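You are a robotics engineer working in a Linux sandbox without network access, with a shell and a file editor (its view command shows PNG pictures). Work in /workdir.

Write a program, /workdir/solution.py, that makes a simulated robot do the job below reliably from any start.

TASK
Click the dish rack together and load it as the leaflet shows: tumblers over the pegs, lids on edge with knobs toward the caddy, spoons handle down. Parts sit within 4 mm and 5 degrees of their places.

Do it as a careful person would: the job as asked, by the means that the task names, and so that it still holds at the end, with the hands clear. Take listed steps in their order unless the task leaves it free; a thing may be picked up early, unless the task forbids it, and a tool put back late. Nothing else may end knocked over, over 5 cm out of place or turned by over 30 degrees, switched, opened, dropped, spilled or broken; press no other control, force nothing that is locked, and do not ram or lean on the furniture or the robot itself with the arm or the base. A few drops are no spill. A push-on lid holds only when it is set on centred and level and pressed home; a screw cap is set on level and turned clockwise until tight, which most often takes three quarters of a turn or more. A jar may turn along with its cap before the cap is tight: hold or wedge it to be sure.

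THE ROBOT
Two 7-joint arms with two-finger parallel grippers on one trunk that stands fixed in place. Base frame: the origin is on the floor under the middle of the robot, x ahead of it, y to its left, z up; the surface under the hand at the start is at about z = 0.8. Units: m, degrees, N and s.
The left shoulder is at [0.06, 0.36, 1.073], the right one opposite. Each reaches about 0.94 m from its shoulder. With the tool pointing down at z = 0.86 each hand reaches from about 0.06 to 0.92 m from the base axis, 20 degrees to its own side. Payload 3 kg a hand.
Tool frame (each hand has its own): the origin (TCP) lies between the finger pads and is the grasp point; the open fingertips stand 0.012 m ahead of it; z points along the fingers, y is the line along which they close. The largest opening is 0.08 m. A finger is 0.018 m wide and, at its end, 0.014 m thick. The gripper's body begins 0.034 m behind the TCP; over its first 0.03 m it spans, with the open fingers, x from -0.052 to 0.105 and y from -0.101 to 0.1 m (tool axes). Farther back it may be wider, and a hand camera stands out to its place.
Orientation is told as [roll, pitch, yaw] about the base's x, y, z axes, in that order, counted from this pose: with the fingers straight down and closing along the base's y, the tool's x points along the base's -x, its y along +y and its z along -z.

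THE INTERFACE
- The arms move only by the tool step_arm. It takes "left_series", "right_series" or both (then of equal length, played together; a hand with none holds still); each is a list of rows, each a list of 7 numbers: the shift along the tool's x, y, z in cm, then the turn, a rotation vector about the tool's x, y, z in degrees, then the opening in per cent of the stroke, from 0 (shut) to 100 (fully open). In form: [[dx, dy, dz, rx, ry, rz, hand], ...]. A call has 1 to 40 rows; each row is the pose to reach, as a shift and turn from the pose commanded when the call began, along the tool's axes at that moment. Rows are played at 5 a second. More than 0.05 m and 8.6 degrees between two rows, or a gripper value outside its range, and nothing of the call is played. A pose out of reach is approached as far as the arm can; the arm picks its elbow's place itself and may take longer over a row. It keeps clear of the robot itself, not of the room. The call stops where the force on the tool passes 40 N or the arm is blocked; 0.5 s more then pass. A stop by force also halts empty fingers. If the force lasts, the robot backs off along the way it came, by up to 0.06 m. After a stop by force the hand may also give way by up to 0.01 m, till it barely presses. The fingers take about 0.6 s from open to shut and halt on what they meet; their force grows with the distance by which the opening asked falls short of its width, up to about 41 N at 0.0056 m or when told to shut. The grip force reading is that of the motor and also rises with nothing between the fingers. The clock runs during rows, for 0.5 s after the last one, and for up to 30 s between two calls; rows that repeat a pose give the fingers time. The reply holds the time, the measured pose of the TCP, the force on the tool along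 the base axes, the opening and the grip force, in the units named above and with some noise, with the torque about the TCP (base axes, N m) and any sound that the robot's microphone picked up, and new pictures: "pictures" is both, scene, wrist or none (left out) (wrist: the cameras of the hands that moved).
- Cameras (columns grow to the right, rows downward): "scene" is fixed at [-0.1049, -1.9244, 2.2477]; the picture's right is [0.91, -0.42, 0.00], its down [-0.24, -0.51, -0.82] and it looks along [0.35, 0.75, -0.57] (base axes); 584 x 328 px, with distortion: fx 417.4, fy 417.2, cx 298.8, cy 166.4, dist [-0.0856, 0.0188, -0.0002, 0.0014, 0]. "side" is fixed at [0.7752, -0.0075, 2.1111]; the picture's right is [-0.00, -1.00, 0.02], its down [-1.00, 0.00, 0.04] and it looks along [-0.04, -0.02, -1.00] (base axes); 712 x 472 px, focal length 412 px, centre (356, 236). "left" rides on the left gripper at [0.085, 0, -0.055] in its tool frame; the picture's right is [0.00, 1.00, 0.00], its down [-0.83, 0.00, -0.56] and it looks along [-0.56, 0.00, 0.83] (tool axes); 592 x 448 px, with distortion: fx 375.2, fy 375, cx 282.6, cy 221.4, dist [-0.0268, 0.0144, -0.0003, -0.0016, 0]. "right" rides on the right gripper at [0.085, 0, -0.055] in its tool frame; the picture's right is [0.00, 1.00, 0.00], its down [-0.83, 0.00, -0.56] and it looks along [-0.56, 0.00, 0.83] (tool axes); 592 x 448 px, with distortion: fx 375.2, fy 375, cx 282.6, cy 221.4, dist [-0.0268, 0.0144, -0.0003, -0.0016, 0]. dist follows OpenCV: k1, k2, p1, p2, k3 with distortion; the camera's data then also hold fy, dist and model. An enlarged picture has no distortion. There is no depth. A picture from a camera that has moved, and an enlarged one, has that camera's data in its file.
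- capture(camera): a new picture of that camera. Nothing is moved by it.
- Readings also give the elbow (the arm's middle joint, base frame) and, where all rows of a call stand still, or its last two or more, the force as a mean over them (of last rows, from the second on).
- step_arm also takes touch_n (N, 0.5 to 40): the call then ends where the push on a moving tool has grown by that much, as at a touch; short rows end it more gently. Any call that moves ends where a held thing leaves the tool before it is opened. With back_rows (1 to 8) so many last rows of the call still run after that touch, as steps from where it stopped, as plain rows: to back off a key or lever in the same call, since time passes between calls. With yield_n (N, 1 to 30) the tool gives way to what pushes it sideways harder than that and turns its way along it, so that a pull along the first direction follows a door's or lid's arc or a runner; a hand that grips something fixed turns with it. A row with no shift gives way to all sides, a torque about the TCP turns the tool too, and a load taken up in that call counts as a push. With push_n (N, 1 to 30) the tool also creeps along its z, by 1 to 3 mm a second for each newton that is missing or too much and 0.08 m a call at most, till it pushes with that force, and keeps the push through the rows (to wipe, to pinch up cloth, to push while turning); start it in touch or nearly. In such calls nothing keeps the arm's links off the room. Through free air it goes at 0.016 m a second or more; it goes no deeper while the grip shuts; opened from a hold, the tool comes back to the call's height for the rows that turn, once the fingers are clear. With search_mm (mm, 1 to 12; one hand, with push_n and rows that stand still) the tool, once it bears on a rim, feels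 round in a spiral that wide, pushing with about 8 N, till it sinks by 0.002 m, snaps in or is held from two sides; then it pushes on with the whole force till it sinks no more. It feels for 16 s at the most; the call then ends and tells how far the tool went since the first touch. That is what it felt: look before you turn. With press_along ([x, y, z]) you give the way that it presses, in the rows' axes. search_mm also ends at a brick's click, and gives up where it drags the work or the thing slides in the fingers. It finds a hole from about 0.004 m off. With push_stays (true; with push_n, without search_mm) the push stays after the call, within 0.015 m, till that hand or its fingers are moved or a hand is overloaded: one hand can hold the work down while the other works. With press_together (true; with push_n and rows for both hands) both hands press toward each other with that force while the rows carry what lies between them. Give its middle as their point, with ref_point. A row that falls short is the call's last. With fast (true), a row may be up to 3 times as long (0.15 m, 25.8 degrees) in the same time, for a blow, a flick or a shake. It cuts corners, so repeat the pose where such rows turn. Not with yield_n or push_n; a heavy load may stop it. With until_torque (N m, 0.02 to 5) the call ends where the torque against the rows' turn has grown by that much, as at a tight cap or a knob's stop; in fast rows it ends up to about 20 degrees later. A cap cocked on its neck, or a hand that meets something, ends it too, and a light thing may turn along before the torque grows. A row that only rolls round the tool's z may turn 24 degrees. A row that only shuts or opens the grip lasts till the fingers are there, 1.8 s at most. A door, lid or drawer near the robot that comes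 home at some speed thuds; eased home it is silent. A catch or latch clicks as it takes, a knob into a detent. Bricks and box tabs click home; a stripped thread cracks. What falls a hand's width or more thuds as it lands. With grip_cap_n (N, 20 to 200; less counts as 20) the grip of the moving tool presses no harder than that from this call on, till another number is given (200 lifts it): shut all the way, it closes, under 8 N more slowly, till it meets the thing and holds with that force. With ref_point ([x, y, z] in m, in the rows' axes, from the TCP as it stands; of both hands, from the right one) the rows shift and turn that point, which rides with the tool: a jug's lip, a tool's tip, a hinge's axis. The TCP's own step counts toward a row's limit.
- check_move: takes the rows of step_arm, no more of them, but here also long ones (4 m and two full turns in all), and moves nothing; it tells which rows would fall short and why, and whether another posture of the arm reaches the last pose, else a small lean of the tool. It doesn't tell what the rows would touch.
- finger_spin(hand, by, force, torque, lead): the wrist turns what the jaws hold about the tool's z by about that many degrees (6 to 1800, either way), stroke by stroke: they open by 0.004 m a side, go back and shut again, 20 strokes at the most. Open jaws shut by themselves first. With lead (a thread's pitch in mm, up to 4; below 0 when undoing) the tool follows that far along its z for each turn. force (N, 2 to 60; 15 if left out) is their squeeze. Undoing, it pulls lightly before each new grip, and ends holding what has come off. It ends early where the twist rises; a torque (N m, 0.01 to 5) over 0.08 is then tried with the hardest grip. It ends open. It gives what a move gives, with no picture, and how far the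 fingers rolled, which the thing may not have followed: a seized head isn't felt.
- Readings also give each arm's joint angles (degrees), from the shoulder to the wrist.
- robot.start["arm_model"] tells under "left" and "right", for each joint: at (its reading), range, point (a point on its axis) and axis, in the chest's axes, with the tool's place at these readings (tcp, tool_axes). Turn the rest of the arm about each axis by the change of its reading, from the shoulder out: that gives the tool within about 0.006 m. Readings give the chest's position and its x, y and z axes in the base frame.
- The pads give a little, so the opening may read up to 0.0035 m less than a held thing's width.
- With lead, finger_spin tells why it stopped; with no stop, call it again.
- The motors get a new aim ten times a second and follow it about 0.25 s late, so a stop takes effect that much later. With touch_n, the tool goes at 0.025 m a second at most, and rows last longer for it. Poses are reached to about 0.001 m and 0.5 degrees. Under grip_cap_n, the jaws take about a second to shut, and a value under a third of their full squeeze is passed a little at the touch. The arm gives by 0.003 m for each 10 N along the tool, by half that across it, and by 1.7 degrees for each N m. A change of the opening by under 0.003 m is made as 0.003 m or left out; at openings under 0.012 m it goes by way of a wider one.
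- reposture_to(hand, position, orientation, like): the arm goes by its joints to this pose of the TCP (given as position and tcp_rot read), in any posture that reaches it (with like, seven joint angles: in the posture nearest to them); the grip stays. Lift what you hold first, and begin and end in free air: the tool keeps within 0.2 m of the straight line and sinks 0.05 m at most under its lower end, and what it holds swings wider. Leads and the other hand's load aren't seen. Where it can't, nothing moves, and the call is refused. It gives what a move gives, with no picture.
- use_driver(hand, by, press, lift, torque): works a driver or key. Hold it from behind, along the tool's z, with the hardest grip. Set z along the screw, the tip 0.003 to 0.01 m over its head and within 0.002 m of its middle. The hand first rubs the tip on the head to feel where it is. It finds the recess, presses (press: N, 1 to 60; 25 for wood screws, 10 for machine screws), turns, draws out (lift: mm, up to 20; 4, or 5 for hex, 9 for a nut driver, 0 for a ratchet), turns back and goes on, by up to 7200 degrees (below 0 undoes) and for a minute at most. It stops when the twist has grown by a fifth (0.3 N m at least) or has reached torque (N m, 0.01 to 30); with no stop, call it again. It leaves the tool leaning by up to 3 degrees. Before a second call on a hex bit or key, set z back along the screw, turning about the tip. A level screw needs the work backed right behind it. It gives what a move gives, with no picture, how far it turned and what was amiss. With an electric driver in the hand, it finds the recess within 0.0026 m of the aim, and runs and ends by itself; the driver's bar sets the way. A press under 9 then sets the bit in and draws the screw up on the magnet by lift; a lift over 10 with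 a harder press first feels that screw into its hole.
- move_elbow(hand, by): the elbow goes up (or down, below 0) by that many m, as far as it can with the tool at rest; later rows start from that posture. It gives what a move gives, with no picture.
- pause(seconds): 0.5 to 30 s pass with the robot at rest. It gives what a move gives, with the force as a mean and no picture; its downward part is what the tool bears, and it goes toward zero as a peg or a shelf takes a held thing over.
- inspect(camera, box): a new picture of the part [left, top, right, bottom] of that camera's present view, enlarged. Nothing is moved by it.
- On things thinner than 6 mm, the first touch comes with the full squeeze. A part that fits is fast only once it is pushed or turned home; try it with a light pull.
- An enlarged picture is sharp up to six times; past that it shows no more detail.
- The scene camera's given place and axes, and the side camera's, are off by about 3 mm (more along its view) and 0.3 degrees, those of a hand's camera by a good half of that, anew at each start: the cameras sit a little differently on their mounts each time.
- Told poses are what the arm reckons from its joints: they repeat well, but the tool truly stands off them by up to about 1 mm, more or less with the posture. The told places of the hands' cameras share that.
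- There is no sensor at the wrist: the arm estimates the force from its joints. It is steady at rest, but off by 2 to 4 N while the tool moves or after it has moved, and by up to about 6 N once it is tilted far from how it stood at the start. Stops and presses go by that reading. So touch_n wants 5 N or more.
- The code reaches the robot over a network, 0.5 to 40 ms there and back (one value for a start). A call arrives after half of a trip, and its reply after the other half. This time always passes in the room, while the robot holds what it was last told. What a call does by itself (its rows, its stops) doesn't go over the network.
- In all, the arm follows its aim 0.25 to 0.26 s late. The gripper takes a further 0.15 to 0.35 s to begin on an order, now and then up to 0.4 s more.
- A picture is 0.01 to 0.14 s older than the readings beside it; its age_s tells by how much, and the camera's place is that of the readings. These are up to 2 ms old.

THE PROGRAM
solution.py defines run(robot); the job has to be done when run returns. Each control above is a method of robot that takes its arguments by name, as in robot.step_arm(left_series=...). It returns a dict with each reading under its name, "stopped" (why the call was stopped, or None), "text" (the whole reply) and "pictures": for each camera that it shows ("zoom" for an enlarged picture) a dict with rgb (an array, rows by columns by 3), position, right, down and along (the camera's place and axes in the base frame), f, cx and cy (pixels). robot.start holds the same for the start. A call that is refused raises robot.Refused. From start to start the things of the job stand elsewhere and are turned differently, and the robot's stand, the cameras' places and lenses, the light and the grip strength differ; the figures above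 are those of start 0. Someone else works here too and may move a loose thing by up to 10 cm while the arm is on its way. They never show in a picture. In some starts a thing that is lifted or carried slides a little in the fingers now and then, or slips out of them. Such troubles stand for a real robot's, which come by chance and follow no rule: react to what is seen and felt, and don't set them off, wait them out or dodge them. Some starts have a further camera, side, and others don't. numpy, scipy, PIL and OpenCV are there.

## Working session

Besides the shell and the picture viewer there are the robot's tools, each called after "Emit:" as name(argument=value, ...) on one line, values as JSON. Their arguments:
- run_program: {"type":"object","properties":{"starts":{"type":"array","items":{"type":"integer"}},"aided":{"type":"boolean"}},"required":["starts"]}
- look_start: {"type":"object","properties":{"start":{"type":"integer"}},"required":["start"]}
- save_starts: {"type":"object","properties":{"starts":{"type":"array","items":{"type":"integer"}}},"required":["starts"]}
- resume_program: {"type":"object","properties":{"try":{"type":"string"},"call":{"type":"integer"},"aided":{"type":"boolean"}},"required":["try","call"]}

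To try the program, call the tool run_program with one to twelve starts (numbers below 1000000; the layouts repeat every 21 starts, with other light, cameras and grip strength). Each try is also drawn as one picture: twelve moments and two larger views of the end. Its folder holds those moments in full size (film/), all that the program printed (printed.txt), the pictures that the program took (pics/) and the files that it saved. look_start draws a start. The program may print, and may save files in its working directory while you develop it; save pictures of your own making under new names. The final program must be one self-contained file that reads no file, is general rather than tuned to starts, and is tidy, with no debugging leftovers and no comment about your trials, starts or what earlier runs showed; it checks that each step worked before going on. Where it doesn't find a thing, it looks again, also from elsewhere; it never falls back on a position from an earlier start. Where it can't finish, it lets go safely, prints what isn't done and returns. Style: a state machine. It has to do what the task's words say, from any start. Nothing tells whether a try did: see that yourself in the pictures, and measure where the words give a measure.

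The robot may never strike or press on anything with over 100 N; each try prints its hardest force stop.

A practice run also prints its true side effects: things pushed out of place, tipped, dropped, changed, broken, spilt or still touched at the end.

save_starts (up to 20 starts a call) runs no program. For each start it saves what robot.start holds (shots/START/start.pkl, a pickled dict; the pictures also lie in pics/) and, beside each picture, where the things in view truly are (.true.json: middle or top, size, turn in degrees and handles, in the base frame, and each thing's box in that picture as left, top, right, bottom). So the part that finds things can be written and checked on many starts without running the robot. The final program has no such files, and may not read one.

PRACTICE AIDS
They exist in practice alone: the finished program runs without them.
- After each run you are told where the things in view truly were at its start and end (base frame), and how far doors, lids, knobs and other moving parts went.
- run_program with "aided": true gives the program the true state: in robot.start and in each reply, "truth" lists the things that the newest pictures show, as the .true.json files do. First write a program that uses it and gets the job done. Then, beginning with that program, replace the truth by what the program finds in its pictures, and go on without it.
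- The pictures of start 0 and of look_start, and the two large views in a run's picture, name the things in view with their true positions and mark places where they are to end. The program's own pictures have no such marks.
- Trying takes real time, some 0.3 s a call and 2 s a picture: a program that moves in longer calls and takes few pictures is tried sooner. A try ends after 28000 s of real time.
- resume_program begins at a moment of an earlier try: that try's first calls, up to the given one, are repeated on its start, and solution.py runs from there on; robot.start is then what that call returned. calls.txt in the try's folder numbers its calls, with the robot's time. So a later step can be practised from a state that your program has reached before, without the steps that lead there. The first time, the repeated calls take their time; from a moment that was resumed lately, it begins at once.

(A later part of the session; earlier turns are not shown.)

```bash
cd /workdir && cat src/50_job.py
```

```text
# ---------------------------------------------------------------- choosing moves

DETOUR_COST, DEAD_END_COST = 1.5, 15


@dataclass
class Move:
    """Which arm takes a thing with which grip, and where it leaves it."""
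    cost: float
    arm: Arm
    thing: Thing
    grip: Grip
    start: np.ndarray
    take: Visit
    end: np.ndarray
    leave: Visit


def first(options):
    return next(filter(None, options), None)


def moves(arm, thing, grips, starts, ends):
    """The cheapest move of one arm to each end that it can reach."""
    found = []
    take_cost, takes = arm.visits(thing, grips, starts)
    usable = np.flatnonzero(np.isfinite(take_cost).any(1))
    if not len(usable):
        return found
    leave_cost, leaves = arm.visits(thing, [grips[g] for g in usable], ends)
    for e in np.flatnonzero(np.isfinite(leave_cost).any(0)):
        found.append(min((Move(take_cost[g, s] + leave_cost[k, e]
                               + (np.abs(takes[g, s].q_loaded - leaves[k, e].q_loaded).max() / 100) ** 2,
                               arm, thing, grips[g], starts[s], takes[g, s], ends[e], leaves[k, e])
                          for k, g in enumerate(usable) if np.isfinite(leave_cost[k, e])
                          for s in np.flatnonzero(np.isfinite(take_cost[g]))), key=lambda move: move.cost))
    return found


def cheapest(cell, thing, grips, goals, handicap=None):
    """The best move of either arm that brings the thing to one of the goals, or None."""
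    starts, ends = thing.kind.alike([thing.T]), thing.kind.alike(goals)
    found = [move for arm in cell.arms for move in moves(arm, thing, grips, starts, ends)]
    for move in found:
        move.cost += handicap(move.end) if handicap else 0
    return min(found, key=lambda move: move.cost, default=None)


def parking(cell, thing, stand):
    """Free places on the table, the roomiest and nearest to both arms first."""
    places = np.array([pose(x, y, TABLE, rz=yaw) @ stand.T for x in np.arange(0.46, 1.0, 0.025)
                       for y in np.arange(-0.28, 0.45, 0.025) for yaw in range(0, stand.yaws[-1] + 1, 30)])
    room = np.concatenate([cell.room(thing, some) for some in np.array_split(places, 60)])
    order = np.argsort(norm(places[:, :2, 3] - (0.62, 0.1), axis=1) - 10 * room)
    return places[order[room[order] > 0.012]]


class Reach:
    """The arms and grips that serve a thing at one end of a move, and what the move costs to any other end."""

    def __init__(self, cell, thing, grips, places):
        self.thing, self.options = thing, []
        for arm in cell.arms:
            cost = arm.visits(thing, grips, thing.kind.alike(places))[0].min(1)
            if np.isfinite(cost).any():
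                self.options.append((arm, list(itertools.compress(grips, np.isfinite(cost))), cost[np.isfinite(cost)]))

    def costs(self, places):
        least = np.full(len(places), np.inf)
        for arm, grips, cost in self.options if len(places) else ():
            total = arm.visits(self.thing, grips, self.thing.kind.alike(places))[0] + cost[:, None]
            least = np.minimum(least, total.reshape(len(grips), len(places), -1).min((0, 2)))
        return least


def by_way_of_table(cell, thing, goals):
    """The first of two moves that bring a thing to a goal by setting it down in between, with the cost of both.

    If no single stop will do, a thing that has fallen is at least brought to a free place.
    """
    kind, best = thing.kind, (np.inf, None)
    grips = [*kind.grips, *(kind.spares if thing.fallen else ())]
    there, onward = Reach(cell, thing, grips, [thing.T]), Reach(cell, thing, kind.grips, goals)
    batch = 4000 // (len(kind.grips) * len(kind.twins))
    for rank, stand in enumerate(kind.stands or kind.rests) if there.options and onward.options else ():
        places = parking(cell, thing, stand)
        for k in range(0, min(len(places), 40 * batch), batch):
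            if best[0] < 5 + k / batch + 8 * rank:
                break
            some = places[k:k + batch]
            total = there.costs(some) + 3 * rank
            total[np.isfinite(total)] += np.minimum(onward.costs(some[np.isfinite(total)]),
                                                    DEAD_END_COST if thing.fallen else np.inf)
            best = min(best, (total.min(), some[total.argmin()]), key=lambda pair: pair[0])
    move = None if best[1] is None else cheapest(cell, thing, grips, [best[1]])
    return move and replace(move, cost=best[0] + DETOUR_COST)


def rack_places(cell, base):
    """Where the base can stand so that the arms reach every seat, and a handicap for such a pose."""
    def handicap(T):
        return (((T[0, 3] - 0.76) / 0.02) ** 2 + ((T[1, 3] + 0.1) / 0.06) ** 2 + (wrap(heading(T), 180) / 8) ** 2
                + 4 * math.exp(-cell.room(base, T[None])[0] / 0.012))

    places = np.array([pose(x, y, TABLE, rz=yaw) for x in np.arange(0.73, 0.805, 0.01)
                       for y in np.arange(-0.22, 0.01, 0.01) for yaw in range(-12, 13, 4)])
    places = places[cell.room(base, places) > 0.004]
    if not len(places):
        raise Trouble("there is no room for the rack")
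    return sorted(places, key=handicap)[:12], handicap


# ---------------------------------------------------------------- the job

SURVEY = {
    "left": [((0.50, 0.38), 0.46, 0, 72, 0), ((0.86, 0.33), 0.50, 10, 60, 180), ((0.83, 0.08), 0.50, -25, 58, 0),
             ((0.52, 0.02), 0.44, -80, 68, 0), ((0.56, 0.20), 0.46, 0, 86, 0), ((0.68, 0.36), 0.44, 35, 66, 60)],
    "right": [((0.52, -0.62), 0.46, 0, 72, 0), ((0.80, -0.55), 0.48, -10, 60, 180), ((0.83, -0.18), 0.50, 25, 58, 0),
              ((0.52, -0.15), 0.44, 80, 68, 0), ((0.56, -0.40), 0.46, 0, 86, 0), ((0.62, -0.60), 0.44, -60, 66, 0)],
}
SEARCH_ORDER = (BASE, BASKET, SMALL_LID, LARGE_LID, SPOON, CADDY, PANEL, TUMBLER)
STANDING_SLACK = (0.004, 0.004, 0.0005, 0.3, 0.3, 3)
HELD_SLACK = (0.003, 0.0012, 0.003, 1, 5, 1)
RACK_SLACK = (0.003, 0.003, 0.0012, 0.2, 0.2, 0.8)
SEATED_SLACK = (0.002, 0.002, 0.001, 2, 2, 2)
GROPES = np.array([(0, 0, 0), (0, 0, 0), (0, 1.5, 0), (0, -1.5, 0), (1.5, 0, 0), (-1.5, 0, 0)]) / 1000
MOST_ATTEMPTS, MOST_SURVEYS, MOST_TROUBLES = 7, 16, 20


class Job:
    """The state machine: each state is a method that returns the next one, or None at the end."""

    def __init__(self, robot):
        self.cell = Cell(robot)
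        self.seats = leaflet()
        self.move = self.entry = self.last_seen = None
        self.parks = self.in_doubt = False
        self.surveys = self.troubles = self.jams = 0

    def run(self):
        state = self.survey
        while state:
            try:
                state = state()
            except (Trouble, self.cell.robot.Refused) as trouble:
                print(f"{state.__name__}: {trouble}")
                self.troubles += 1
                state = self.recover if self.troubles < MOST_TROUBLES else self.finish
                if self.troubles > MOST_TROUBLES + 2:
                    break
        undone = [seat.name for seat in self.seats if not seat.thing]
        print("Not done: " + ", ".join(undone) if undone else "The rack is clicked together and loaded.")

    # -- states

    def survey(self):
        """Look over the table with both hands and find the parts whose places aren't known."""
        cell, views = self.cell, self.tour()
        if not self.surveys:
            balance(views, cell.arms)
            calibrate(views, cell.arms)
        if self.rack:
            frame = [thing for thing in self.rack if thing.kind in (BASE, PANEL, BASKET)]
            match, = fit(views, [Guess(frame, LYING_SLACK)], cell.things, reach=0.016)
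            if match.support > 0.4:
                self.shift_rack(match.move)
        doubted = [thing for kind in SEARCH_ORDER for thing in self.loose(kind) if self.in_doubt]
        self.surveys, self.in_doubt = self.surveys + 1, False
        scan = Scan(views, [thing for thing in cell.things if thing not in doubted])
        cell.things = scan.known
        scan.confirm(doubted)
        if not self.find(MAT):
            scan.find_furnishings()
        for kind in SEARCH_ORDER:
            scan.find(kind, self.missing(kind))
        for kind in SEARCH_ORDER:
            if self.missing(kind) and self.last_seen is not None:
                scan.find_fallen(kind, self.last_seen)
        panels = [panel.T for panel in self.loose(PANEL)]
        if len(panels) == 2 and not self.find(HOLDER) and apart(*panels)[0] < 0.08:
            cell.things.append(Thing(HOLDER, pose(*sum(panels)[:2, 3] / 2, TABLE, rz=heading(panels[0]))))
        if self.seat.carrier and self.missing(self.seat.kind):
            self.search_seat(views)
        complete = self.find(MAT) and not any(self.missing(kind) for kind in SEARCH_ORDER)
        return self.choose if complete or self.surveys % 3 == 0 else self.survey

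    def choose(self):
        """Plan a move that brings a thing to the next empty seat, or nearer to it."""
        cell, seat = self.cell, self.seat
        self.move, self.jams = None, 0
        if seat is None or seat.attempts >= MOST_ATTEMPTS or self.surveys > MOST_SURVEYS:
            return self.finish
        loose = self.loose(seat.kind)
        if self.in_doubt or not loose:
            return self.survey
        seat.attempts += 1
        if seat.carrier:
            base = self.rack[0].T
            self.shift_rack(pose(*base[:2, 3], TABLE, rz=heading(base)) @ inv(base))
            goals, handicap = [seat.T @ entry for entry in seat.entries], seat.handicap
        else:
            goals, handicap = rack_places(cell, loose[0])
        loose.sort(key=lambda thing: norm(thing.middle - goals[0][:3, 3]))
        for things in ([thing for thing in loose if thing.fallen], [thing for thing in loose if not thing.fallen]):
            direct = first(cheapest(cell, thing, seat.kind.grips, goals, handicap) for thing in things)
            awkward = not direct or seat.carrier and direct.cost > 6.5
            detour = first(by_way_of_table(cell, thing, goals) for thing in things[:1 if direct else None] if awkward)
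            self.move = min(filter(None, (direct, detour)), key=lambda move: move.cost, default=None)
            if self.move:
                break
        else:
            raise Trouble(f"no arm can bring a {seat.kind.name} to its seat")
        self.parks = self.move is detour
        self.entry = seat.carrier and inv(seat.T) @ self.move.end
        return self.approach

    def approach(self):
        """Close in on the thing, checking on the way that it is still there."""
        move, arm, thing = self.move, self.move.arm, self.move.thing
        thing.T = move.start
        arm.other.travel(arm.other.home)
        if arm.opening < 0.08:
            arm.set_jaws(0.08)
        arm.travel(move.take.q_empty)
        self.locate(STANDING_SLACK)
        arm.opening, catch = move.take.grip.opening, move.take.grip.T
        stopped = arm.line(shifted(thing.T @ catch, 0.35 * move.take.way), pace=0.03)["stopped"]
        if not stopped:
            match = settle([arm.look()], thing, self.cell.things, STANDING_SLACK)
            if match.support < 0.25:
                raise Trouble(f"the {thing.kind.name} is no longer where it was")
            thing.T = move.start = match.move @ thing.T
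            stopped = arm.line(thing.T @ catch, touch_n=10)["stopped"]
        if stopped and apart(arm.T, thing.T @ catch)[0] > 0.004:
            raise Trouble(f"the hand met something on its way to the {thing.kind.name}")
        return self.grasp

    def grasp(self):
        """Shut the jaws and lift the thing."""
        move, arm, thing = self.move, self.move.arm, self.move.thing
        arm.set_jaws(0.0)
        held = inv(move.grip.T) @ move.take.grip.T @ inv(arm.T) @ thing.T
        if move.take.heave.any():
            arm.nudge(move.take.heave, pace=0.012)
        if abs(arm.width - move.grip.width) > 0.0035:
            raise Trouble(f"the jaws missed the {thing.kind.name}")
        arm.load, arm.held, arm.grip = thing, held, move.grip
        for height, pace in ((0.01, 0.01), (thing.kind.lift - 0.01, 0.03)):
            if arm.nudge((0, 0, height), pace=pace)["stopped"]:
                raise Trouble(f"the {thing.kind.name} didn't come up")
        return self.carry

    def carry(self):
        """Take the thing to the hover over its new place."""
        self.move.arm.travel(self.move.leave.q_loaded)
        return self.align if self.bound_for_rack else self.set_down

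    def set_down(self):
        """Stand the thing on the table."""
        move, arm = self.move, self.move.arm
        try:
            self.measure([arm.look()])
        except Trouble:
            if not self.in_doubt:
                raise
        landing = shifted(move.end @ move.leave.grip.T, move.leave.heave) @ inv(move.grip.T) @ inv(arm.held)
        arm.line(raised(landing, 0.025), pace=0.02)
        arm.line(raised(landing, -0.004), pace=0.003, touch_n=7)
        arm.load, move.thing.T = None, move.end
        return self.release

    def align(self):
        """Bring the thing just over its seat, measuring both with the cameras of the two hands."""
        arm, load = self.move.arm, self.move.thing
        skin = carry(load.T, load.kind.solid.skin)
        near = np.vstack([carry(thing.T, thing.kind.solid.skin) for thing in self.landmarks()])
        self.post_watcher((load.middle + carry(self.move.end, load.kind.solid.middle)) / 2,
                          near[np.argsort(cdist(near, skin).min(1))[:40]])
        for _ in range(2):
            self.measure([arm.look(), arm.other.look()])
            if not arm.fits(self.goal @ inv(arm.held)):
                raise Trouble(f"the {load.kind.name} has slid too far in the fingers")
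            arm.line(raised(self.goal, load.kind.depth + 0.011) @ inv(arm.held), pace=0.02)
        return self.insert

    def insert(self):
        """Lower the thing into its seat; a panel is pressed till it clicks."""
        arm, seat = self.move.arm, self.seat
        reply = arm.line(self.goal @ inv(arm.held), touch_n=8)
        short = arm.load.T[2, 3] - self.goal[2, 3]
        if short > 0.01:
            if self.jams + 1 == len(GROPES):
                raise Trouble(f"the {seat.kind.name} doesn't go into its seat")
            self.jams += 1
            arm.nudge((0, 0, seat.kind.lift - short), pace=0.02)
            return self.align
        if seat.kind is PANEL:
            for _ in range(16):
                if "snap" in reply["text"]:
                    break
                reply = arm.nudge((0, 0, -0.002), hold=1)
            arm.nudge((0, 0, 0.0003 * max(arm.read("force")[2], 0)))
        arm.load, self.move.thing.T = None, seat.T
        return self.release

    def release(self):
        """Let go and draw the hand back."""
        move, arm = self.move, self.move.arm
        arm.set_jaws(move.leave.grip.opening)
        if move.leave.heave.any():
            arm.nudge(-move.leave.heave, pace=0.012)
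        arm.nudge(move.leave.way, pace=0.025)
        arm.set_jaws(0.08)
        return self.choose if self.in_doubt else self.check

    def check(self):
        """See where the thing has come to rest, and count the seat as filled if it is there."""
        arm, seat, thing = self.move.arm, self.seat, self.move.thing
        if self.bound_for_rack:
            self.match([arm.look(), arm.other.look()], [seat.T @ lean for lean in seat.leans],
                       STANDING_SLACK if seat.kind is TUMBLER else SEATED_SLACK)
            if seat.takes(thing):
                seat.thing = thing
        else:
            self.locate(LYING_SLACK)
            if not self.parks:
                seat.thing, thing.T = thing, thing.T @ pose(rz=180 * (thing.T[0, 0] < 0))
        return self.choose

    def recover(self):
        """Back the hand out of what went wrong; what it still holds goes back to where it was taken."""
        self.in_doubt = True
        if self.move:
            move, arm = self.move, self.move.arm
            self.last_seen = move.thing.middle[:2]
            if arm.load:
                arm.back_out(arm.load.kind.lift)
                arm.other.travel(arm.other.home)
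                move.end, move.leave, self.parks = move.start, move.take, True
                return self.carry
            arm.set_jaws(max(move.take.grip.opening, arm.opening))
            arm.back_out(0.1)
        return self.choose

    def finish(self):
        """Lower what is still held till it rests, let go, and take both hands away."""
        for arm in sorted(self.cell.arms, key=lambda arm: arm.T[2, 3]):
            if arm.load:
                for _ in range(4):
                    if arm.nudge((0, 0, -0.15), touch_n=7)["stopped"]:
                        break
                arm.load = None
                arm.set_jaws(self.move.grip.opening)
                arm.back_out(0.1)
            arm.travel(arm.home)

    # -- helpers of the states

    @property
    def seat(self):
        """The first empty seat."""
        return next((seat for seat in self.seats if not seat.thing), None)

    @property
    def rack(self):
        return [seat.thing for seat in self.seats if seat.thing]

    @property
    def bound_for_rack(self):
        return self.seat.carrier and not self.parks

    @property
    def goal(self):
        """Where the load is to go; after a jam, a little to one side."""
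        return shifted(self.seat.T @ self.entry, GROPES[self.jams])

    def find(self, kind):
        return [thing for thing in self.cell.things if thing.kind is kind]

    def loose(self, kind):
        return [thing for thing in self.find(kind) if thing not in self.rack]

    def missing(self, kind):
        return sum(seat.kind is kind for seat in self.seats) - len(self.find(kind))

    def shift_rack(self, move):
        for thing in self.rack:
            thing.T = move @ thing.T

    def landmarks(self):
        """The things by which the seat is told."""
        further = {TUMBLER: PANEL, BASKET: PANEL, SPOON: BASKET}.get(self.seat.kind)
        return [self.seat.carrier.thing] + [thing for thing in self.rack if thing.kind is further]

    def tour(self):
        """Pictures of the whole table, taken from above all that may stand on it."""
        cell, seat, known = self.cell, self.seat, self.cell.things
        for arm in sorted(cell.arms, key=lambda arm: arm.T[2, 3]):
            arm.travel(arm.home)
        cell.things = [Thing(UNSEEN, pose(z=TABLE)), *self.rack, *([Thing(seat.kind, seat.T)] if seat.carrier else [])]
        try:
            return [view for arm in cell.arms for view in self.sweep(arm)]
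        finally:
            cell.things = known

    def sweep(self, arm):
        """One hand's pictures of its half of the table and of where a thing was lost, from new sides each time."""
        arm.set_jaws(0.08)
        swing = (0, 25, -25)[self.surveys % 3]
        closer = [] if self.last_seen is None else [(self.last_seen, 0.4, azimuth, 68, 0) for azimuth in (-50, 50)]
        for spot, distance, azimuth, elevation, roll in SURVEY[arm.side] + closer:
            q = arm.viewpoint((*spot, TABLE), [(distance + more, azimuth + swing, elevation, roll + turn,
                                                abs(turn) / 30 + 10 * more)
                                               for turn in (0, -30, 30, -60, 60) for more in (0, 0.06, 0.12)])
            if q is not None:
                arm.travel(q)
                yield arm.look()
        arm.travel(arm.home)

    def search_seat(self, views):
        """A thing that isn't on the table may have ended in the seat after all."""
        seat = self.seat
        things = [Thing(seat.kind, seat.T @ lean) for lean in seat.leans]
        matches = [fit(views, [Guess([thing], SEATED_SLACK)], self.cell.things)[0] for thing in things]
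        thing, match = max(zip(things, matches), key=lambda pair: pair[1].support)
        if match.support > 0.7 * seat.kind.proof:
            thing.T = match.move @ thing.T
            self.cell.things.append(thing)
            if seat.takes(thing):
                seat.thing = thing

    def post_watcher(self, target, points=()):
        """Send the free hand to where it sees the thing of the move, and these points, from another side."""
        arm, thing = self.move.arm, self.move.thing
        skin = carry(thing.T, thing.kind.solid.skin)
        points = np.array([*points, *skin[::max(len(skin) // 40, 1)]]) + (0, 0, 0.003)
        reach = 0.3 + norm(thing.kind.solid.high - thing.kind.solid.low) / 4
        stances = np.array([(reach + more, azimuth, elevation, 0, 6 * more) for more in (0, 0.1)
                            for azimuth in range(-120, 121, 20) for elevation in (20, 35, 50)], float)
        rays = np.array([pose(ry=90 + elevation, rz=azimuth)[:3, 2] for _, azimuth, elevation, _, _ in stances])
        own = unit(target - (arm.T @ CAMERA)[:3, 3])
        stances[:, 4] += 2 * (rays @ own) ** 2 - 10 * arm.sight(target - stances[:, :1] * rays, points)
        q = arm.other.viewpoint(target, stances)
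        if q is not None:
            arm.other.travel(q)

    def locate(self, slack):
        """Find the thing of the move anew from the hand over it and, if that leaves a doubt, from the other hand."""
        arm, thing = self.move.arm, self.move.thing
        views = [arm.look()]
        match = settle(views, thing, self.cell.things, slack)
        if match.support > 0.2 and match.weakest < 0.33:
            self.post_watcher(thing.middle)
            match = settle(views + [arm.other.look()], thing, self.cell.things, slack, views[0])
            arm.other.travel(arm.other.home)
        if match.weakest < 0.22:
            raise Trouble(f"the {thing.kind.name} is no longer where it was")
        thing.T = match.move @ thing.T

    def match(self, views, poses, slack, frame=None):
        """Fit the thing of the move, trying these poses in turn, and with it the rack if it is bound there."""
        thing, tries = self.move.thing, []
        others = [other for other in self.cell.things if other is not thing]
        rack = [Guess(self.landmarks(), RACK_SLACK)] if self.bound_for_rack else []

        def attempt(T):
            found, *marks = fit(views, [Guess([Thing(thing.kind, T)], slack, frame), *rack], others, views[0])
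            T = found.move @ T
            merit = found.support + sum(mark.support for mark in marks) / 3 - apart(poses[0], T)[1] / 100
            tries.append((-merit, len(tries), T, found.support, marks))
            return found.support > 0.8

        if not any(attempt(T) for T in poses):
            attempt(min(tries)[2])
        *_, T, support, marks = min(tries)
        if support < 0.3:
            raise Trouble(f"the {thing.kind.name} isn't seen where it should be")
        thing.T = T
        for mark in marks:
            if mark.support < 0.28:
                raise Trouble("the rack is no longer where it was")
            self.shift_rack(mark.move)

    def measure(self, views):
        """Find how the load sits in the hand, however it has slid."""
        arm = self.move.arm
        self.match(views, [arm.T @ pose(ry=slide) @ arm.held for slide in (0, -5, 5, -10, 10)], HELD_SLACK, arm.T)
        arm.held = inv(arm.T) @ arm.load.T


def run(robot):
    Job(robot).run()
```

```bash
cd /workdir && cat src/20_vision.py
```

```text
# ---------------------------------------------------------------- pictures

GLOBE = unit([p for p in itertools.product(range(-2, 3), repeat=3) if any(p)])
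LYING_SLACK = (0.01, 0.01, 0.0005, 0.3, 0.3, 8)
FALLEN_SLACK = (0.01, 0.01, 0.01, 10, 10, 10)
ASLANT_SLACK = (0.004, 0.004, 0.003, 3, 3, 3)
VIEW_SLACK = (0.0004, 0.0004, 0.0004, 0.06, 0.06, 0.06)
OTHER_ARM_SLACK = (0.0015, 0.0015, 0.001, 0.2, 0.2, 0.2)


class View:
    """A picture of a hand camera, with the balls of the robot that may stand in it."""

    def __init__(self, picture, arm, balls):
        self.rgb = np.ascontiguousarray(picture["rgb"])
        self.height, self.width = self.rgb.shape[:2]
        self.focal = np.array([picture["f"], picture.get("fy", picture["f"])], float)
        self.centre = np.array([picture["cx"], picture["cy"]], float) - 0.5
        self.dist = np.array(picture.get("dist", np.zeros(5)), float)
        self.told = np.eye(4)
        axes = np.column_stack([picture[k] for k in ("right", "down", "along")])
        self.told[:3, :3] = Rotation.from_matrix(axes).as_matrix()
        self.told[:3, 3] = picture["position"]
        self.arm = arm
        self.robot_depth = np.full((self.height, self.width), np.inf, np.float32)
        centres, radii = self.local(balls[0]), balls[1] + 0.003
        for k in np.argsort(-centres[:, 2]):
            if centres[k, 2] > 0:
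                self.fill(self.robot_depth, centres[k] + radii[k] * GLOBE, centres[k, 2])

    @property
    def T(self):
        return self.told @ self.arm.mount

    def local(self, points):
        return carry(inv(self.T), points)

    def pixels(self, local):
        depth = np.maximum(local[..., 2], 0.005)
        x, y = local[..., 0] / depth, local[..., 1] / depth
        k1, k2, p1, p2, k3 = self.dist
        r = np.minimum(x * x + y * y, 1.5)
        near = r < 1.5
        bent = np.stack([x * k + near * (2 * p1 * x * y + p2 * (r + 2 * x * x)),
                         y * k + near * (p1 * (r + 2 * y * y) + 2 * p2 * x * y)], -1)
        return bent * self.focal + self.centre

    def project(self, points):
        return self.pixels(self.local(points))

    def fill(self, image, local, value):
        corners = cv2.convexHull(np.round(np.clip(self.pixels(local), -2e4, 2e4) * 8).astype(np.int32))
        cv2.fillConvexPoly(image, corners, float(value), shift=3)

    def lookup(self, image, uv):
        u, v = np.moveaxis(np.round(np.clip(uv, 0, (self.width - 1, self.height - 1))).astype(int), -1, 0)
        return image[v, u]

    def sees(self, points, things=()):
        """Which points are in the picture and hidden neither by the robot nor by these things."""
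        local = self.local(points)
        uv = self.pixels(local)
        seen = (local[..., 2] > 0.02) & (uv > 3).all(-1) & (uv < (self.width - 4, self.height - 4)).all(-1)
        seen &= self.lookup(self.robot_depth, uv) > local[..., 2]
        for thing in things:
            seen[seen] = ~thing.hides(self.T[:3, 3], points[seen])
        return seen

    def layer(self, mix):
        """The picture, smoothed a little, as a mix of its colours or, with no mix, in colour."""
        rgb = cv2.GaussianBlur(self.rgb.astype(np.float32) / 255, (0, 0), 0.7)
        return rgb if mix is None else rgb @ np.array(mix, np.float32)

    def tones(self):
        """Lightness, blueness and redness of each pixel against the bare table, as log ratios."""
        log = np.log(cv2.GaussianBlur(self.rgb.astype(np.float32), (0, 0), 1.0) + 6)
        return log @ np.array([(1 / 3, -1, 1), (1 / 3, 0, -1), (1 / 3, 1, 0)], np.float32) - self.arm.table_tone


def sample(image, uv):
    uv = uv.astype(np.float32)
    return cv2.remap(image, uv[..., 0], uv[..., 1], cv2.INTER_LINEAR, borderMode=cv2.BORDER_REPLICATE)


def outline(view, pieces, T, others, spacing=3.0):
    """Visible points on the outer contour of the pieces: their place on the thing and their normal in the picture."""
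    points, normals = [np.zeros((0, 3))], [np.zeros((0, 2))]
    covered = np.zeros((view.height, view.width), np.uint8)
    eye = inv(view.T) @ T
    for piece in pieces:
        local = carry(eye, piece)
        uv = view.pixels(local)
        if local[:, 2].min() < 0.01 or (uv.max(0) < 0).any() or (uv.min(0) > (view.width, view.height)).any():
            continue
        view.fill(covered, local, 1)
        a = cv2.convexHull(uv.astype(np.float32), returnPoints=False).ravel()
        b = np.roll(a, -1)
        edges = uv[b] - uv[a]
        lengths = norm(edges, axis=1) + 1e-9
        ends = np.cumsum(lengths)
        marks = np.arange(spacing / 2, min(ends[-1], 2e4), spacing)
        k = np.searchsorted(ends, marks)
        share = (1 - (ends[k] - marks) / lengths[k])[:, None]
        za, zb = local[a[k], 2:], local[b[k], 2:]
        share = share * za / (share * za + (1 - share) * zb)
        points.append(piece[a[k]] * (1 - share) + piece[b[k]] * share)
        normal = np.c_[edges[k, 1], -edges[k, 0]] / lengths[k, None]
        normals.append(normal * np.sign(((uv[a[k]] - uv.mean(0)) * normal).sum(1))[:, None])
    points, normals = np.vstack(points), np.vstack(normals)
    beside = view.pixels(carry(eye, points)) + 2.0 * normals
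    outer = np.flatnonzero(view.lookup(covered, beside) == 0)
    outer = outer[np.unique(np.floor(beside[outer] / (0.8 * spacing)) @ (1, 1e5), return_index=True)[1]]
    outer = outer[view.sees(carry(T, points[outer]), others)]
    return points[outer], normals[outer]


def edge_offsets(image, uv, normals, reach):
    """How far along each normal the picture's edge lies, and how strong it is."""
    steps = np.arange(-reach - 1.5, reach + 1.6, 0.5)
    tangents = normals[:, ::-1] * (1, -1)
    line = uv[:, None] + steps[None, :, None] * normals[:, None]
    profile = sum(sample(image, line + side * tangents[:, None]) for side in (-1.3, 0, 1.3)) / 3
    fall = profile[:, :-4] - profile[:, 4:]
    fall = norm(fall, axis=-1) / 1.4 if fall.ndim == 3 else fall
    steps = steps[2:-2]
    peak = (fall[:, 1:-1] >= fall[:, :-2]) & (fall[:, 1:-1] > fall[:, 2:])
    k = 1 + np.argmax(peak * fall[:, 1:-1] * np.exp(-0.5 * (steps[1:-1] / reach) ** 2), axis=1)
    rows = np.arange(len(k))
    before, here, after = fall[rows, k - 1], fall[rows, k], fall[rows, k + 1]
    offset = steps[k] + np.clip(0.25 * (after - before) / np.maximum(2 * here - before - after, 1e-6), -0.5, 0.5)
    return offset, np.maximum(here, 0) * peak[rows, k - 1]


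@dataclass
class Guess:
    """Things that, as one body, may be off by slack (m and degrees) along and about the axes of a frame."""
    things: list
    slack: tuple
    frame: np.ndarray = None

    def __post_init__(self):
        if self.frame is None:
            self.frame = pose(*self.things[0].middle)

    def move(self, step):
        return self.frame @ twist(step) @ inv(self.frame)


@dataclass
class Match:
    """The move that fits and the share of the contour that the pictures bear out.

    Weakest is that share among the stretches of contour that fix the least certain level direction.
    """
    move: np.ndarray
    support: float = 0.0
    weakest: float = 0.0


def fit(views, guesses, others=(), exact=None, reach=0.006):
    """Find how the guessed things must move for their marks to lie on the edges in the pictures.

    Every view but the exact one may be a little off as a whole, the more so if it is the other arm's.
    """
    movers = guesses + [Guess([], (0,) * 6 if view is exact else VIEW_SLACK if exact is None or view.arm is exact.arm
                              else OTHER_ARM_SLACK, guesses[0].frame) for view in views]
    others = [other for other in others if all(other not in guess.things for guess in guesses)]
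    sigma = np.concatenate([np.r_[mover.slack[:3], np.radians(mover.slack[3:])] for mover in movers]) + 1e-7
    offset = np.zeros((len(movers), 6))
    layer = functools.cache(View.layer)
    for reach in reach / 2 ** np.arange(round(math.log2(reach / 0.0004))):
        moves = [np.array([mover.move(now + step) for step in 1e-5 * np.eye(7, 6, -1)])
                 for mover, now in zip(movers, offset)]
        parts = [(g, thing.T, Thing(thing.kind, moves[g][0] @ thing.T))
                 for g, guess in enumerate(guesses) for thing in guess.things]
        rows, facts, swelling = [], [], []
        for (g, guessed, thing), (v, view) in itertools.product(parts, enumerate(views, len(guesses))):
            screens = others + thing.screens + [other for _, _, other in parts if other is not thing]
            T = moves[v][0] @ thing.T
            for pieces, stuff in thing.kind.marks:
                points, normals = outline(view, pieces, T, screens)
                if len(points) < 6:
                    continue
                local = view.local(carry(T, points))
                uv, zoom = view.pixels(local), view.focal[0] / np.median(local[:, 2])
                span = float(np.clip(reach * zoom, 2.5, 20))
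                miss, strength = edge_offsets(layer(view, stuff.edge), uv, normals, span)
                row = np.zeros((len(miss), len(movers), 6))
                for k, nudged in ((g, moves[v][0] @ moves[g][1:] @ guessed), (v, moves[v][1:] @ thing.T)):
                    row[:, k] = ((view.project(carry(nudged, points)) - uv) * normals).sum(2).T * 1e5
                rows.append(row.reshape(len(miss), -1))
                facts.append(np.broadcast_arrays(miss, np.clip(strength / 0.04 - 0.3, 0, 1), span / 3.5, g))
                swelling.append(0.2 + 0.0002 * zoom)
        if not rows:
            return [Match(np.eye(4)) for _ in guesses]
        miss, weight, scale, owner = np.hstack(facts)
        J = np.c_[np.vstack(rows), np.repeat(np.eye(len(rows)), [len(row) for row in rows], 0)]
        stiffness = np.r_[sigma, swelling] ** -2
        pull = stiffness * np.r_[offset.ravel(), np.zeros(len(rows))]
        step = np.zeros(J.shape[1])
        for _ in range(8):
            w = 0.1 * weight / (scale ** 2 + (miss - J @ step) ** 2)
            step = np.linalg.solve(J.T * w @ J + np.diag(stiffness), J.T * w @ miss - pull)
        offset = offset + step[:offset.size].reshape(-1, 6)
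    borne = weight * (np.abs(miss - J @ step) < 1.4 * scale)
    matches = []
    for g, guess in enumerate(guesses):
        level = unit(J[owner == g, 6 * g:6 * g + 3]) @ guess.frame[:2, :3].T
        shares = eigvalsh(level.T * borne[owner == g] @ level, level.T @ level + np.eye(2))
        matches.append(Match(guess.move(offset[g]), borne[owner == g].sum() / max(len(level), 1), shares[0]))
    return matches


def settle(views, thing, others, slack, exact=None):
    """Fit a thing that stands level or, if that is borne out clearly better, lies aslant as on the mat's edge."""
    match, = fit(views, [Guess([thing], slack)], others, exact)
    if match.support < 0.8:
        aslant, = fit(views, [Guess([thing], ASLANT_SLACK)], others, exact)
        match = aslant if aslant.support > match.support + 0.1 else match
    return match


# ---------------------------------------------------------------- the table seen from above

class Plan:
    """A grid over the table, in which pictures are redrawn as if seen from straight above."""

    def __init__(self, grain, low=(0.36, -0.92), high=(1.2, 0.66)):
        self.grain, self.low = grain, np.array(low)
        self.xy = np.stack(np.meshgrid(*(np.arange(a, b, grain) for a, b in zip(low, high)), indexing="ij"), -1)

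    def locate(self, view, height):
        """The pixels of the grid's points at a height, and which of them the view sees steeply enough."""
        points = np.dstack([self.xy, np.full(self.xy.shape[:2], TABLE + height)])
        seen = view.T[2, 3] - TABLE > 0.6 * norm(points - view.T[:3, 3], axis=-1)
        uv = np.zeros(self.xy.shape, np.float32)
        uv[seen] = view.project(points[seen])
        seen[seen] = view.sees(points[seen])
        return uv, seen

    def redraw(self, view, image):
        uv, seen = self.locate(view, 0.0)
        return sample(image, uv), seen


def grain_matches(plan, first, second):
    """Places where a patch of the table's grain lies in two redrawn pictures."""
    (a, seen_a), (b, seen_b) = first, second
    both = cv2.erode((seen_a & seen_b).astype(np.uint8), np.ones((37, 37)), borderValue=0)
    pairs = []
    for i, j in np.argwhere(both[::28, ::28]) * 28:
        score = cv2.matchTemplate(b[i - 18:i + 19, j - 18:j + 19], a[i - 11:i + 12, j - 11:j + 12],
                                  cv2.TM_CCOEFF_NORMED)
        u, v = np.unravel_index(score.argmax(), score.shape)
        if score[u, v] > 0.75 and 0 < u < 14 and 0 < v < 14:
            peak = score[u - 1:u + 2, v - 1:v + 2]
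            slope = np.array([peak[2, 1] - peak[0, 1], peak[1, 2] - peak[1, 0]]) / 2
            skew = (peak[0, 2] + peak[2, 0] - peak[0, 0] - peak[2, 2]) / 4
            bend = np.array([[2 * peak[1, 1] - peak[0, 1] - peak[2, 1], skew],
                             [skew, 2 * peak[1, 1] - peak[1, 0] - peak[1, 2]]])
            if np.linalg.eigvalsh(bend)[0] > 0.04:
                pairs.append((plan.xy[i, j], plan.xy[i, j] + plan.grain * (np.linalg.solve(bend, slope) + (u - 7, v - 7))))
    return np.array(pairs).reshape(-1, 2, 2)


def calibrate(views, arms):
    """Correct the cameras' mounts so that all pictures agree on where the table's grain lies."""
    plan = Plan(0.0012)
    drawn = [plan.redraw(view, view.layer(BLACK.edge)) for view in views]
    unknowns = 6 * (len(arms) + len(views))
    rows, misses = [np.zeros((0, unknowns))], [np.zeros(0)]
    for a, b in itertools.combinations(range(len(views)), 2):
        pairs = grain_matches(plan, drawn[a], drawn[b])
        J = np.zeros((len(pairs), 2, unknowns))
        for k, spots, sign in ((a, pairs[:, 0], 1), (b, pairs[:, 1], -1)):
            rays = views[k].local(np.c_[spots, np.full(len(spots), TABLE)])
            for n, step in enumerate(1e-5 * np.eye(6)):
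                T = views[k].T @ twist(step)
                along = rays @ T[:3, :3].T
                moved = T[:2, 3] + along[:, :2] * (TABLE - T[2, 3]) / along[:, 2:]
                for first in (arms.index(views[k].arm), len(arms) + k):
                    J[:, :, 6 * first + n] += sign * (moved - spots) * 1e5
        rows.append(J.reshape(-1, unknowns))
        misses.append((pairs[:, 1] - pairs[:, 0]).ravel())
    J, miss = np.vstack(rows), np.concatenate(misses)
    sigma = np.r_[np.tile(np.repeat([0.0018, 0.003], 3), len(arms)), np.tile(np.repeat([0.0003, 0.0004], 3), len(views))]
    fix = np.zeros(unknowns)
    for scale in np.geomspace(0.003, 0.0003, 10):
        w = 0.3 * scale ** 2 / (scale ** 2 + (miss - J @ fix) ** 2) ** 2
        fix = np.linalg.solve(J.T * w @ J + np.diag(sigma ** -2), J.T * w @ miss)
    for k, arm in enumerate(arms):
        arm.mount = arm.mount @ twist(fix[6 * k:6 * k + 6])


def balance(views, arms):
    """Take each camera's colour of the bare table, which is the commonest warm tone on it."""
    plan = Plan(0.008, (0.44, -0.65), (0.95, 0.48))
    for arm in arms:
        drawn = [plan.redraw(view, view.tones()) for view in views if view.arm is arm]
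        tones = np.vstack([tone[seen] for tone, seen in drawn])
        warm = np.abs(tones[:, 1] - np.percentile(tones[:, 1], 22)) < 0.12
        arm.table_tone = arm.table_tone + np.median(tones[warm], 0)


# ---------------------------------------------------------------- finding things

LEVEL = 0.008


@functools.cache
def probes(kind, rest):
    """For each coloured mark of a thing in one of its rests: points just inside it and points beside it."""
    rng, found = np.random.default_rng(0), []
    for pieces, stuff in rest.marks or kind.marks:
        if stuff.ranges:
            solid = Solid([carry(rest.T, piece) for piece in pieces], 1.0)
            points = rng.uniform(solid.low - (0.012, 0.012, 0), solid.high + (0.012, 0.012, 0), (12000, 3))
            gap = solid.distance(points, 0.02)
            inside, outside = (gap < -0.001) & (gap > -0.008), (gap > 0.005) & (gap < 0.011)
            found.append((stuff, points[inside][:100], points[outside][:100]))
    return found


class Scan:
    """Pictures of a part of the table, searched for things by the stuff that they are made of."""

    def __init__(self, views, known=(), low=(0.38, -0.79), high=(1.12, 0.57)):
        self.views, self.known = views, []
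        self.plan = Plan(0.005, np.subtract(low, 0.3), np.add(high, 0.3))
        self.tones = [view.tones() for view in views]
        self.levels = {}
        for thing in known:
            self.explain(thing)

    def explain(self, thing):
        """Blank the pixels that a known thing accounts for."""
        self.known.append(thing)
        for (view, tones), (pieces, stuff) in itertools.product(zip(self.views, self.tones), thing.kind.marks):
            covered = np.zeros(tones.shape[:2], np.uint8)
            for piece in pieces:
                local = view.local(carry(thing.T, piece))
                if local[:, 2].min() > 0.01:
                    view.fill(covered, local, 1)
            covered = cv2.dilate(covered, np.ones((5, 5))) > 0
            if stuff.ranges:
                covered[covered] = stuff.likeness(tones[covered]) > 0.2
            tones[covered] = -99

    def share(self, stuff, level):
        """How much the points at one height look like the stuff: on average, and in the view that shows it least."""
        if level not in self.levels:
            drawn = [self.plan.locate(view, level * LEVEL) for view in self.views]
            self.levels[level] = [(np.flatnonzero(seen), uv[seen]) for uv, seen in drawn]
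        shape = self.plan.xy.shape[:2]
        total, count, least = np.zeros((3, shape[0] * shape[1]), np.float32) + np.float32([[0], [0.4], [1]])
        for view, tones, (cells, uv) in zip(self.views, self.tones, self.levels[level]):
            like = stuff.likeness(view.lookup(tones, uv))
            total[cells] += like
            count[cells] += 1
            least[cells] = np.minimum(least[cells], like)
        least[count < 1] = 0.3
        return (total / count).reshape(shape), least.reshape(shape)

    def candidates(self, kind, rest):
        """Scores and poses at which the colours fit a thing in one of its rests."""
        share = functools.cache(self.share)
        rows, columns = np.subtract(self.plan.xy.shape[:2], 120)
        best, turns = np.zeros((2, rows, columns), np.float32)
        for yaw in rest.yaws:
            score = np.ones((rows, columns), np.float32)
            for stuff, *sides in probes(kind, rest):
                inside, outside = sums = np.zeros((2, rows, columns), np.float32)
                for side, points in enumerate(sides):
                    cells = np.round(carry(pose(z=0.002, rz=yaw), points) / (self.plan.grain, self.plan.grain, LEVEL))
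                    for i, j, level in np.clip(cells, -60, 60).astype(int) + (60, 60, 0):
                        sums[side] += share(stuff, level)[side][i:i + rows, j:j + columns]
                    sums[side] /= len(points)
                score *= inside * np.maximum(1 - outside, 0) ** 0.25
            turns[score > best] = yaw
            best = np.maximum(best, score)
        best **= 1 / len(probes(kind, rest))
        return [(best[i, j], pose(*self.plan.xy[i + 60, j + 60], TABLE, rz=turns[i, j]) @ rest.T)
                for i, j in np.argwhere((best == cv2.dilate(best, np.ones((7, 7)))) & (best > 0.25))]

    def tumbled(self, kind, spot):
        """Poses of any turn and height, about a spot, at which the colours fit a thing; the best come first."""
        rng, rest = np.random.default_rng(len(self.known)), kind.fall or kind.rests[0]
        origin, grain = np.r_[self.plan.low, TABLE], np.array([self.plan.grain, self.plan.grain, LEVEL])
        marks = [(np.stack([self.share(stuff, level) for level in range(26)], -1), sides)
                 for stuff, *sides in probes(kind, rest)]
        corners = carry(rest.T, kind.solid.corners[ConvexHull(kind.solid.corners).vertices])

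        def score(T):
            T[:, 2, 3] += np.maximum(TABLE - carry(T, corners)[..., 2].min(1), 0)
            total = np.ones(len(T))
            for volumes, sides in marks:
                inside, outside = (map_coordinates(volume, ((carry(T, points) - origin) / grain).T, order=1).mean(0)
                                   for volume, points in zip(volumes, sides))
                total *= inside * np.maximum(1 - outside, 0) ** 0.25
            return total ** (1 / len(marks)) - (T[:, 2, 3] - TABLE) - 0.3 * norm(T[:, :2, 3] - spot, axis=1)

        volumes, (inside, _) = marks[0]
        weight = volumes[0] ** 4 * np.exp(-norm(self.plan.xy - spot, axis=2, keepdims=True) / 0.1) + 1e-12
        cells = np.unravel_index(rng.choice(weight.size, 30000, p=weight.ravel() / weight.sum()), weight.shape)
        T = twist(np.c_[origin + np.transpose(cells) * grain, Rotation.random(30000, rng).as_rotvec()])
        T = T @ twist(np.c_[-rng.choice(inside, len(T)), np.zeros((len(T), 3))])
        T = T[np.argsort(-score(T))[:150]]
        for size in np.geomspace(1, 0.08, 16):
            steps = rng.normal(0, size * np.repeat([0.012, 0.2], 3), (30, len(T), 6))
            tries = np.concatenate([[T], T @ twist(steps.reshape(-1, 6)).reshape(30, -1, 4, 4)])
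            scores = score(tries.reshape(-1, 4, 4)).reshape(31, -1)
            T = tries[scores.argmax(0), np.arange(len(T))]
        return T[np.argsort(-scores.max(0))] @ rest.T

    def find_fallen(self, kind, spot):
        """Add a thing that lies anyhow, if the pictures bear one out; the best fits are also tried the other way up."""
        middle = pose(*kind.solid.middle)
        flips = [middle @ pose(rx=rx, ry=ry) @ inv(middle) for rx, ry in ((0, 0), (180, 0), (0, 180))]
        poses = self.tumbled(kind, spot)
        for count in (24, 12, 6, 3):
            fitted = []
            for T in kind.distinct(poses)[:count]:
                for reach in (0.02, 0.01):
                    match, = fit(self.views, [Guess([Thing(kind, T)], FALLEN_SLACK)], self.known, reach=reach)
                    T = match.move @ T
                thing = Thing(kind, T)
                fitted.append((match.support * (self.free(thing) and thing.foot[2] > TABLE - 0.008), thing))
            fitted.sort(key=lambda pair: -pair[0])
            poses = [thing.T @ flip for _, thing in fitted for flip in flips]
        if fitted[0][0] > max(kind.proof, 0.65):
            self.explain(fitted[0][1])

    def confirm(self, things):
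        """Add those of the things that the pictures still show where they were."""
        for thing in things:
            match = settle(self.views, thing, [*self.known, *things], LYING_SLACK)
            thing.T = match.move @ thing.T
            if match.support > max(thing.kind.proof, 0.65) and self.free(thing):
                self.explain(thing)

    def floor(self, T):
        """The height of the mat if the pose lies over it."""
        spots = [carry(inv(thing.T), T[:3, 3]) * (1, 1, 0) for thing in self.known if thing.kind is MAT]
        return 0.004 if any(MAT.solid.distance(spot[None], 0.01)[0] < 0.0001 for spot in spots) else 0.0

    def free(self, thing):
        return not any(thing.doubles(other) for other in self.known)

    def find(self, kind, count):
        """Add up to count further things of a kind whose colours and contours the pictures bear out."""
        if not count:
            return
        candidates = [(score, Thing(kind, raised(T, self.floor(T))))
                      for rest in kind.rests for score, T in self.candidates(kind, rest)]
        candidates = (pair for pair in sorted(candidates, key=lambda pair: -pair[0]) if self.free(pair[1]))
        fitted = []
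        for score, thing in itertools.islice(candidates, count + 5 * len(kind.rests)):
            for _ in range(3):
                match, = fit(self.views, [Guess([thing], LYING_SLACK)], self.known, reach=0.016)
                before, thing.T = thing.T, match.move @ thing.T
                if np.less(apart(before, thing.T), (0.008, 3)).all():
                    break
            if 0.3 < match.support < 0.8:
                match = settle(self.views, thing, self.known, LYING_SLACK)
                thing.T = match.move @ thing.T
            fitted.append((match.support, score, thing))
        for support, score, thing in sorted(fitted, key=lambda entry: -entry[0] - 1.5 * entry[1]):
            if count and support > kind.proof and self.free(thing):
                self.explain(thing)
                count -= 1

    def patch(self, stuff, zone=True):
        """The points of the largest patch of a stuff on the table, if it is at least as large as a hand."""
        _, labels, stats, _ = cv2.connectedComponentsWithStats(np.uint8((self.share(stuff, 0)[0] > 0.45) & zone))
        areas = np.r_[0.02, stats[1:, cv2.CC_STAT_AREA] * self.plan.grain ** 2]
        return self.plan.xy[(labels == areas.argmax()) & (labels > 0)]

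    def find_furnishings(self):
        """The mat, as the rectangle round the blue patch, and the leaflet, by the left end of its lower edge."""
        blue = self.patch(BLUE)
        pale = self.patch(STEEL, (self.plan.xy[..., 0] > 0.93) & (np.abs(self.plan.xy[..., 1] + 0.4) < 0.42))
        if len(blue) and len(pale):
            middle, _, turn = cv2.minAreaRect(blue.astype(np.float32))
            self.explain(Thing(MAT, pose(*middle, TABLE, rz=wrap(turn, 90))))
            front = np.percentile(pale[:, 0], 2)
            self.explain(Thing(STAND, pose(front, pale[pale[:, 0] < front + 0.05, 1].max(), TABLE)))
```

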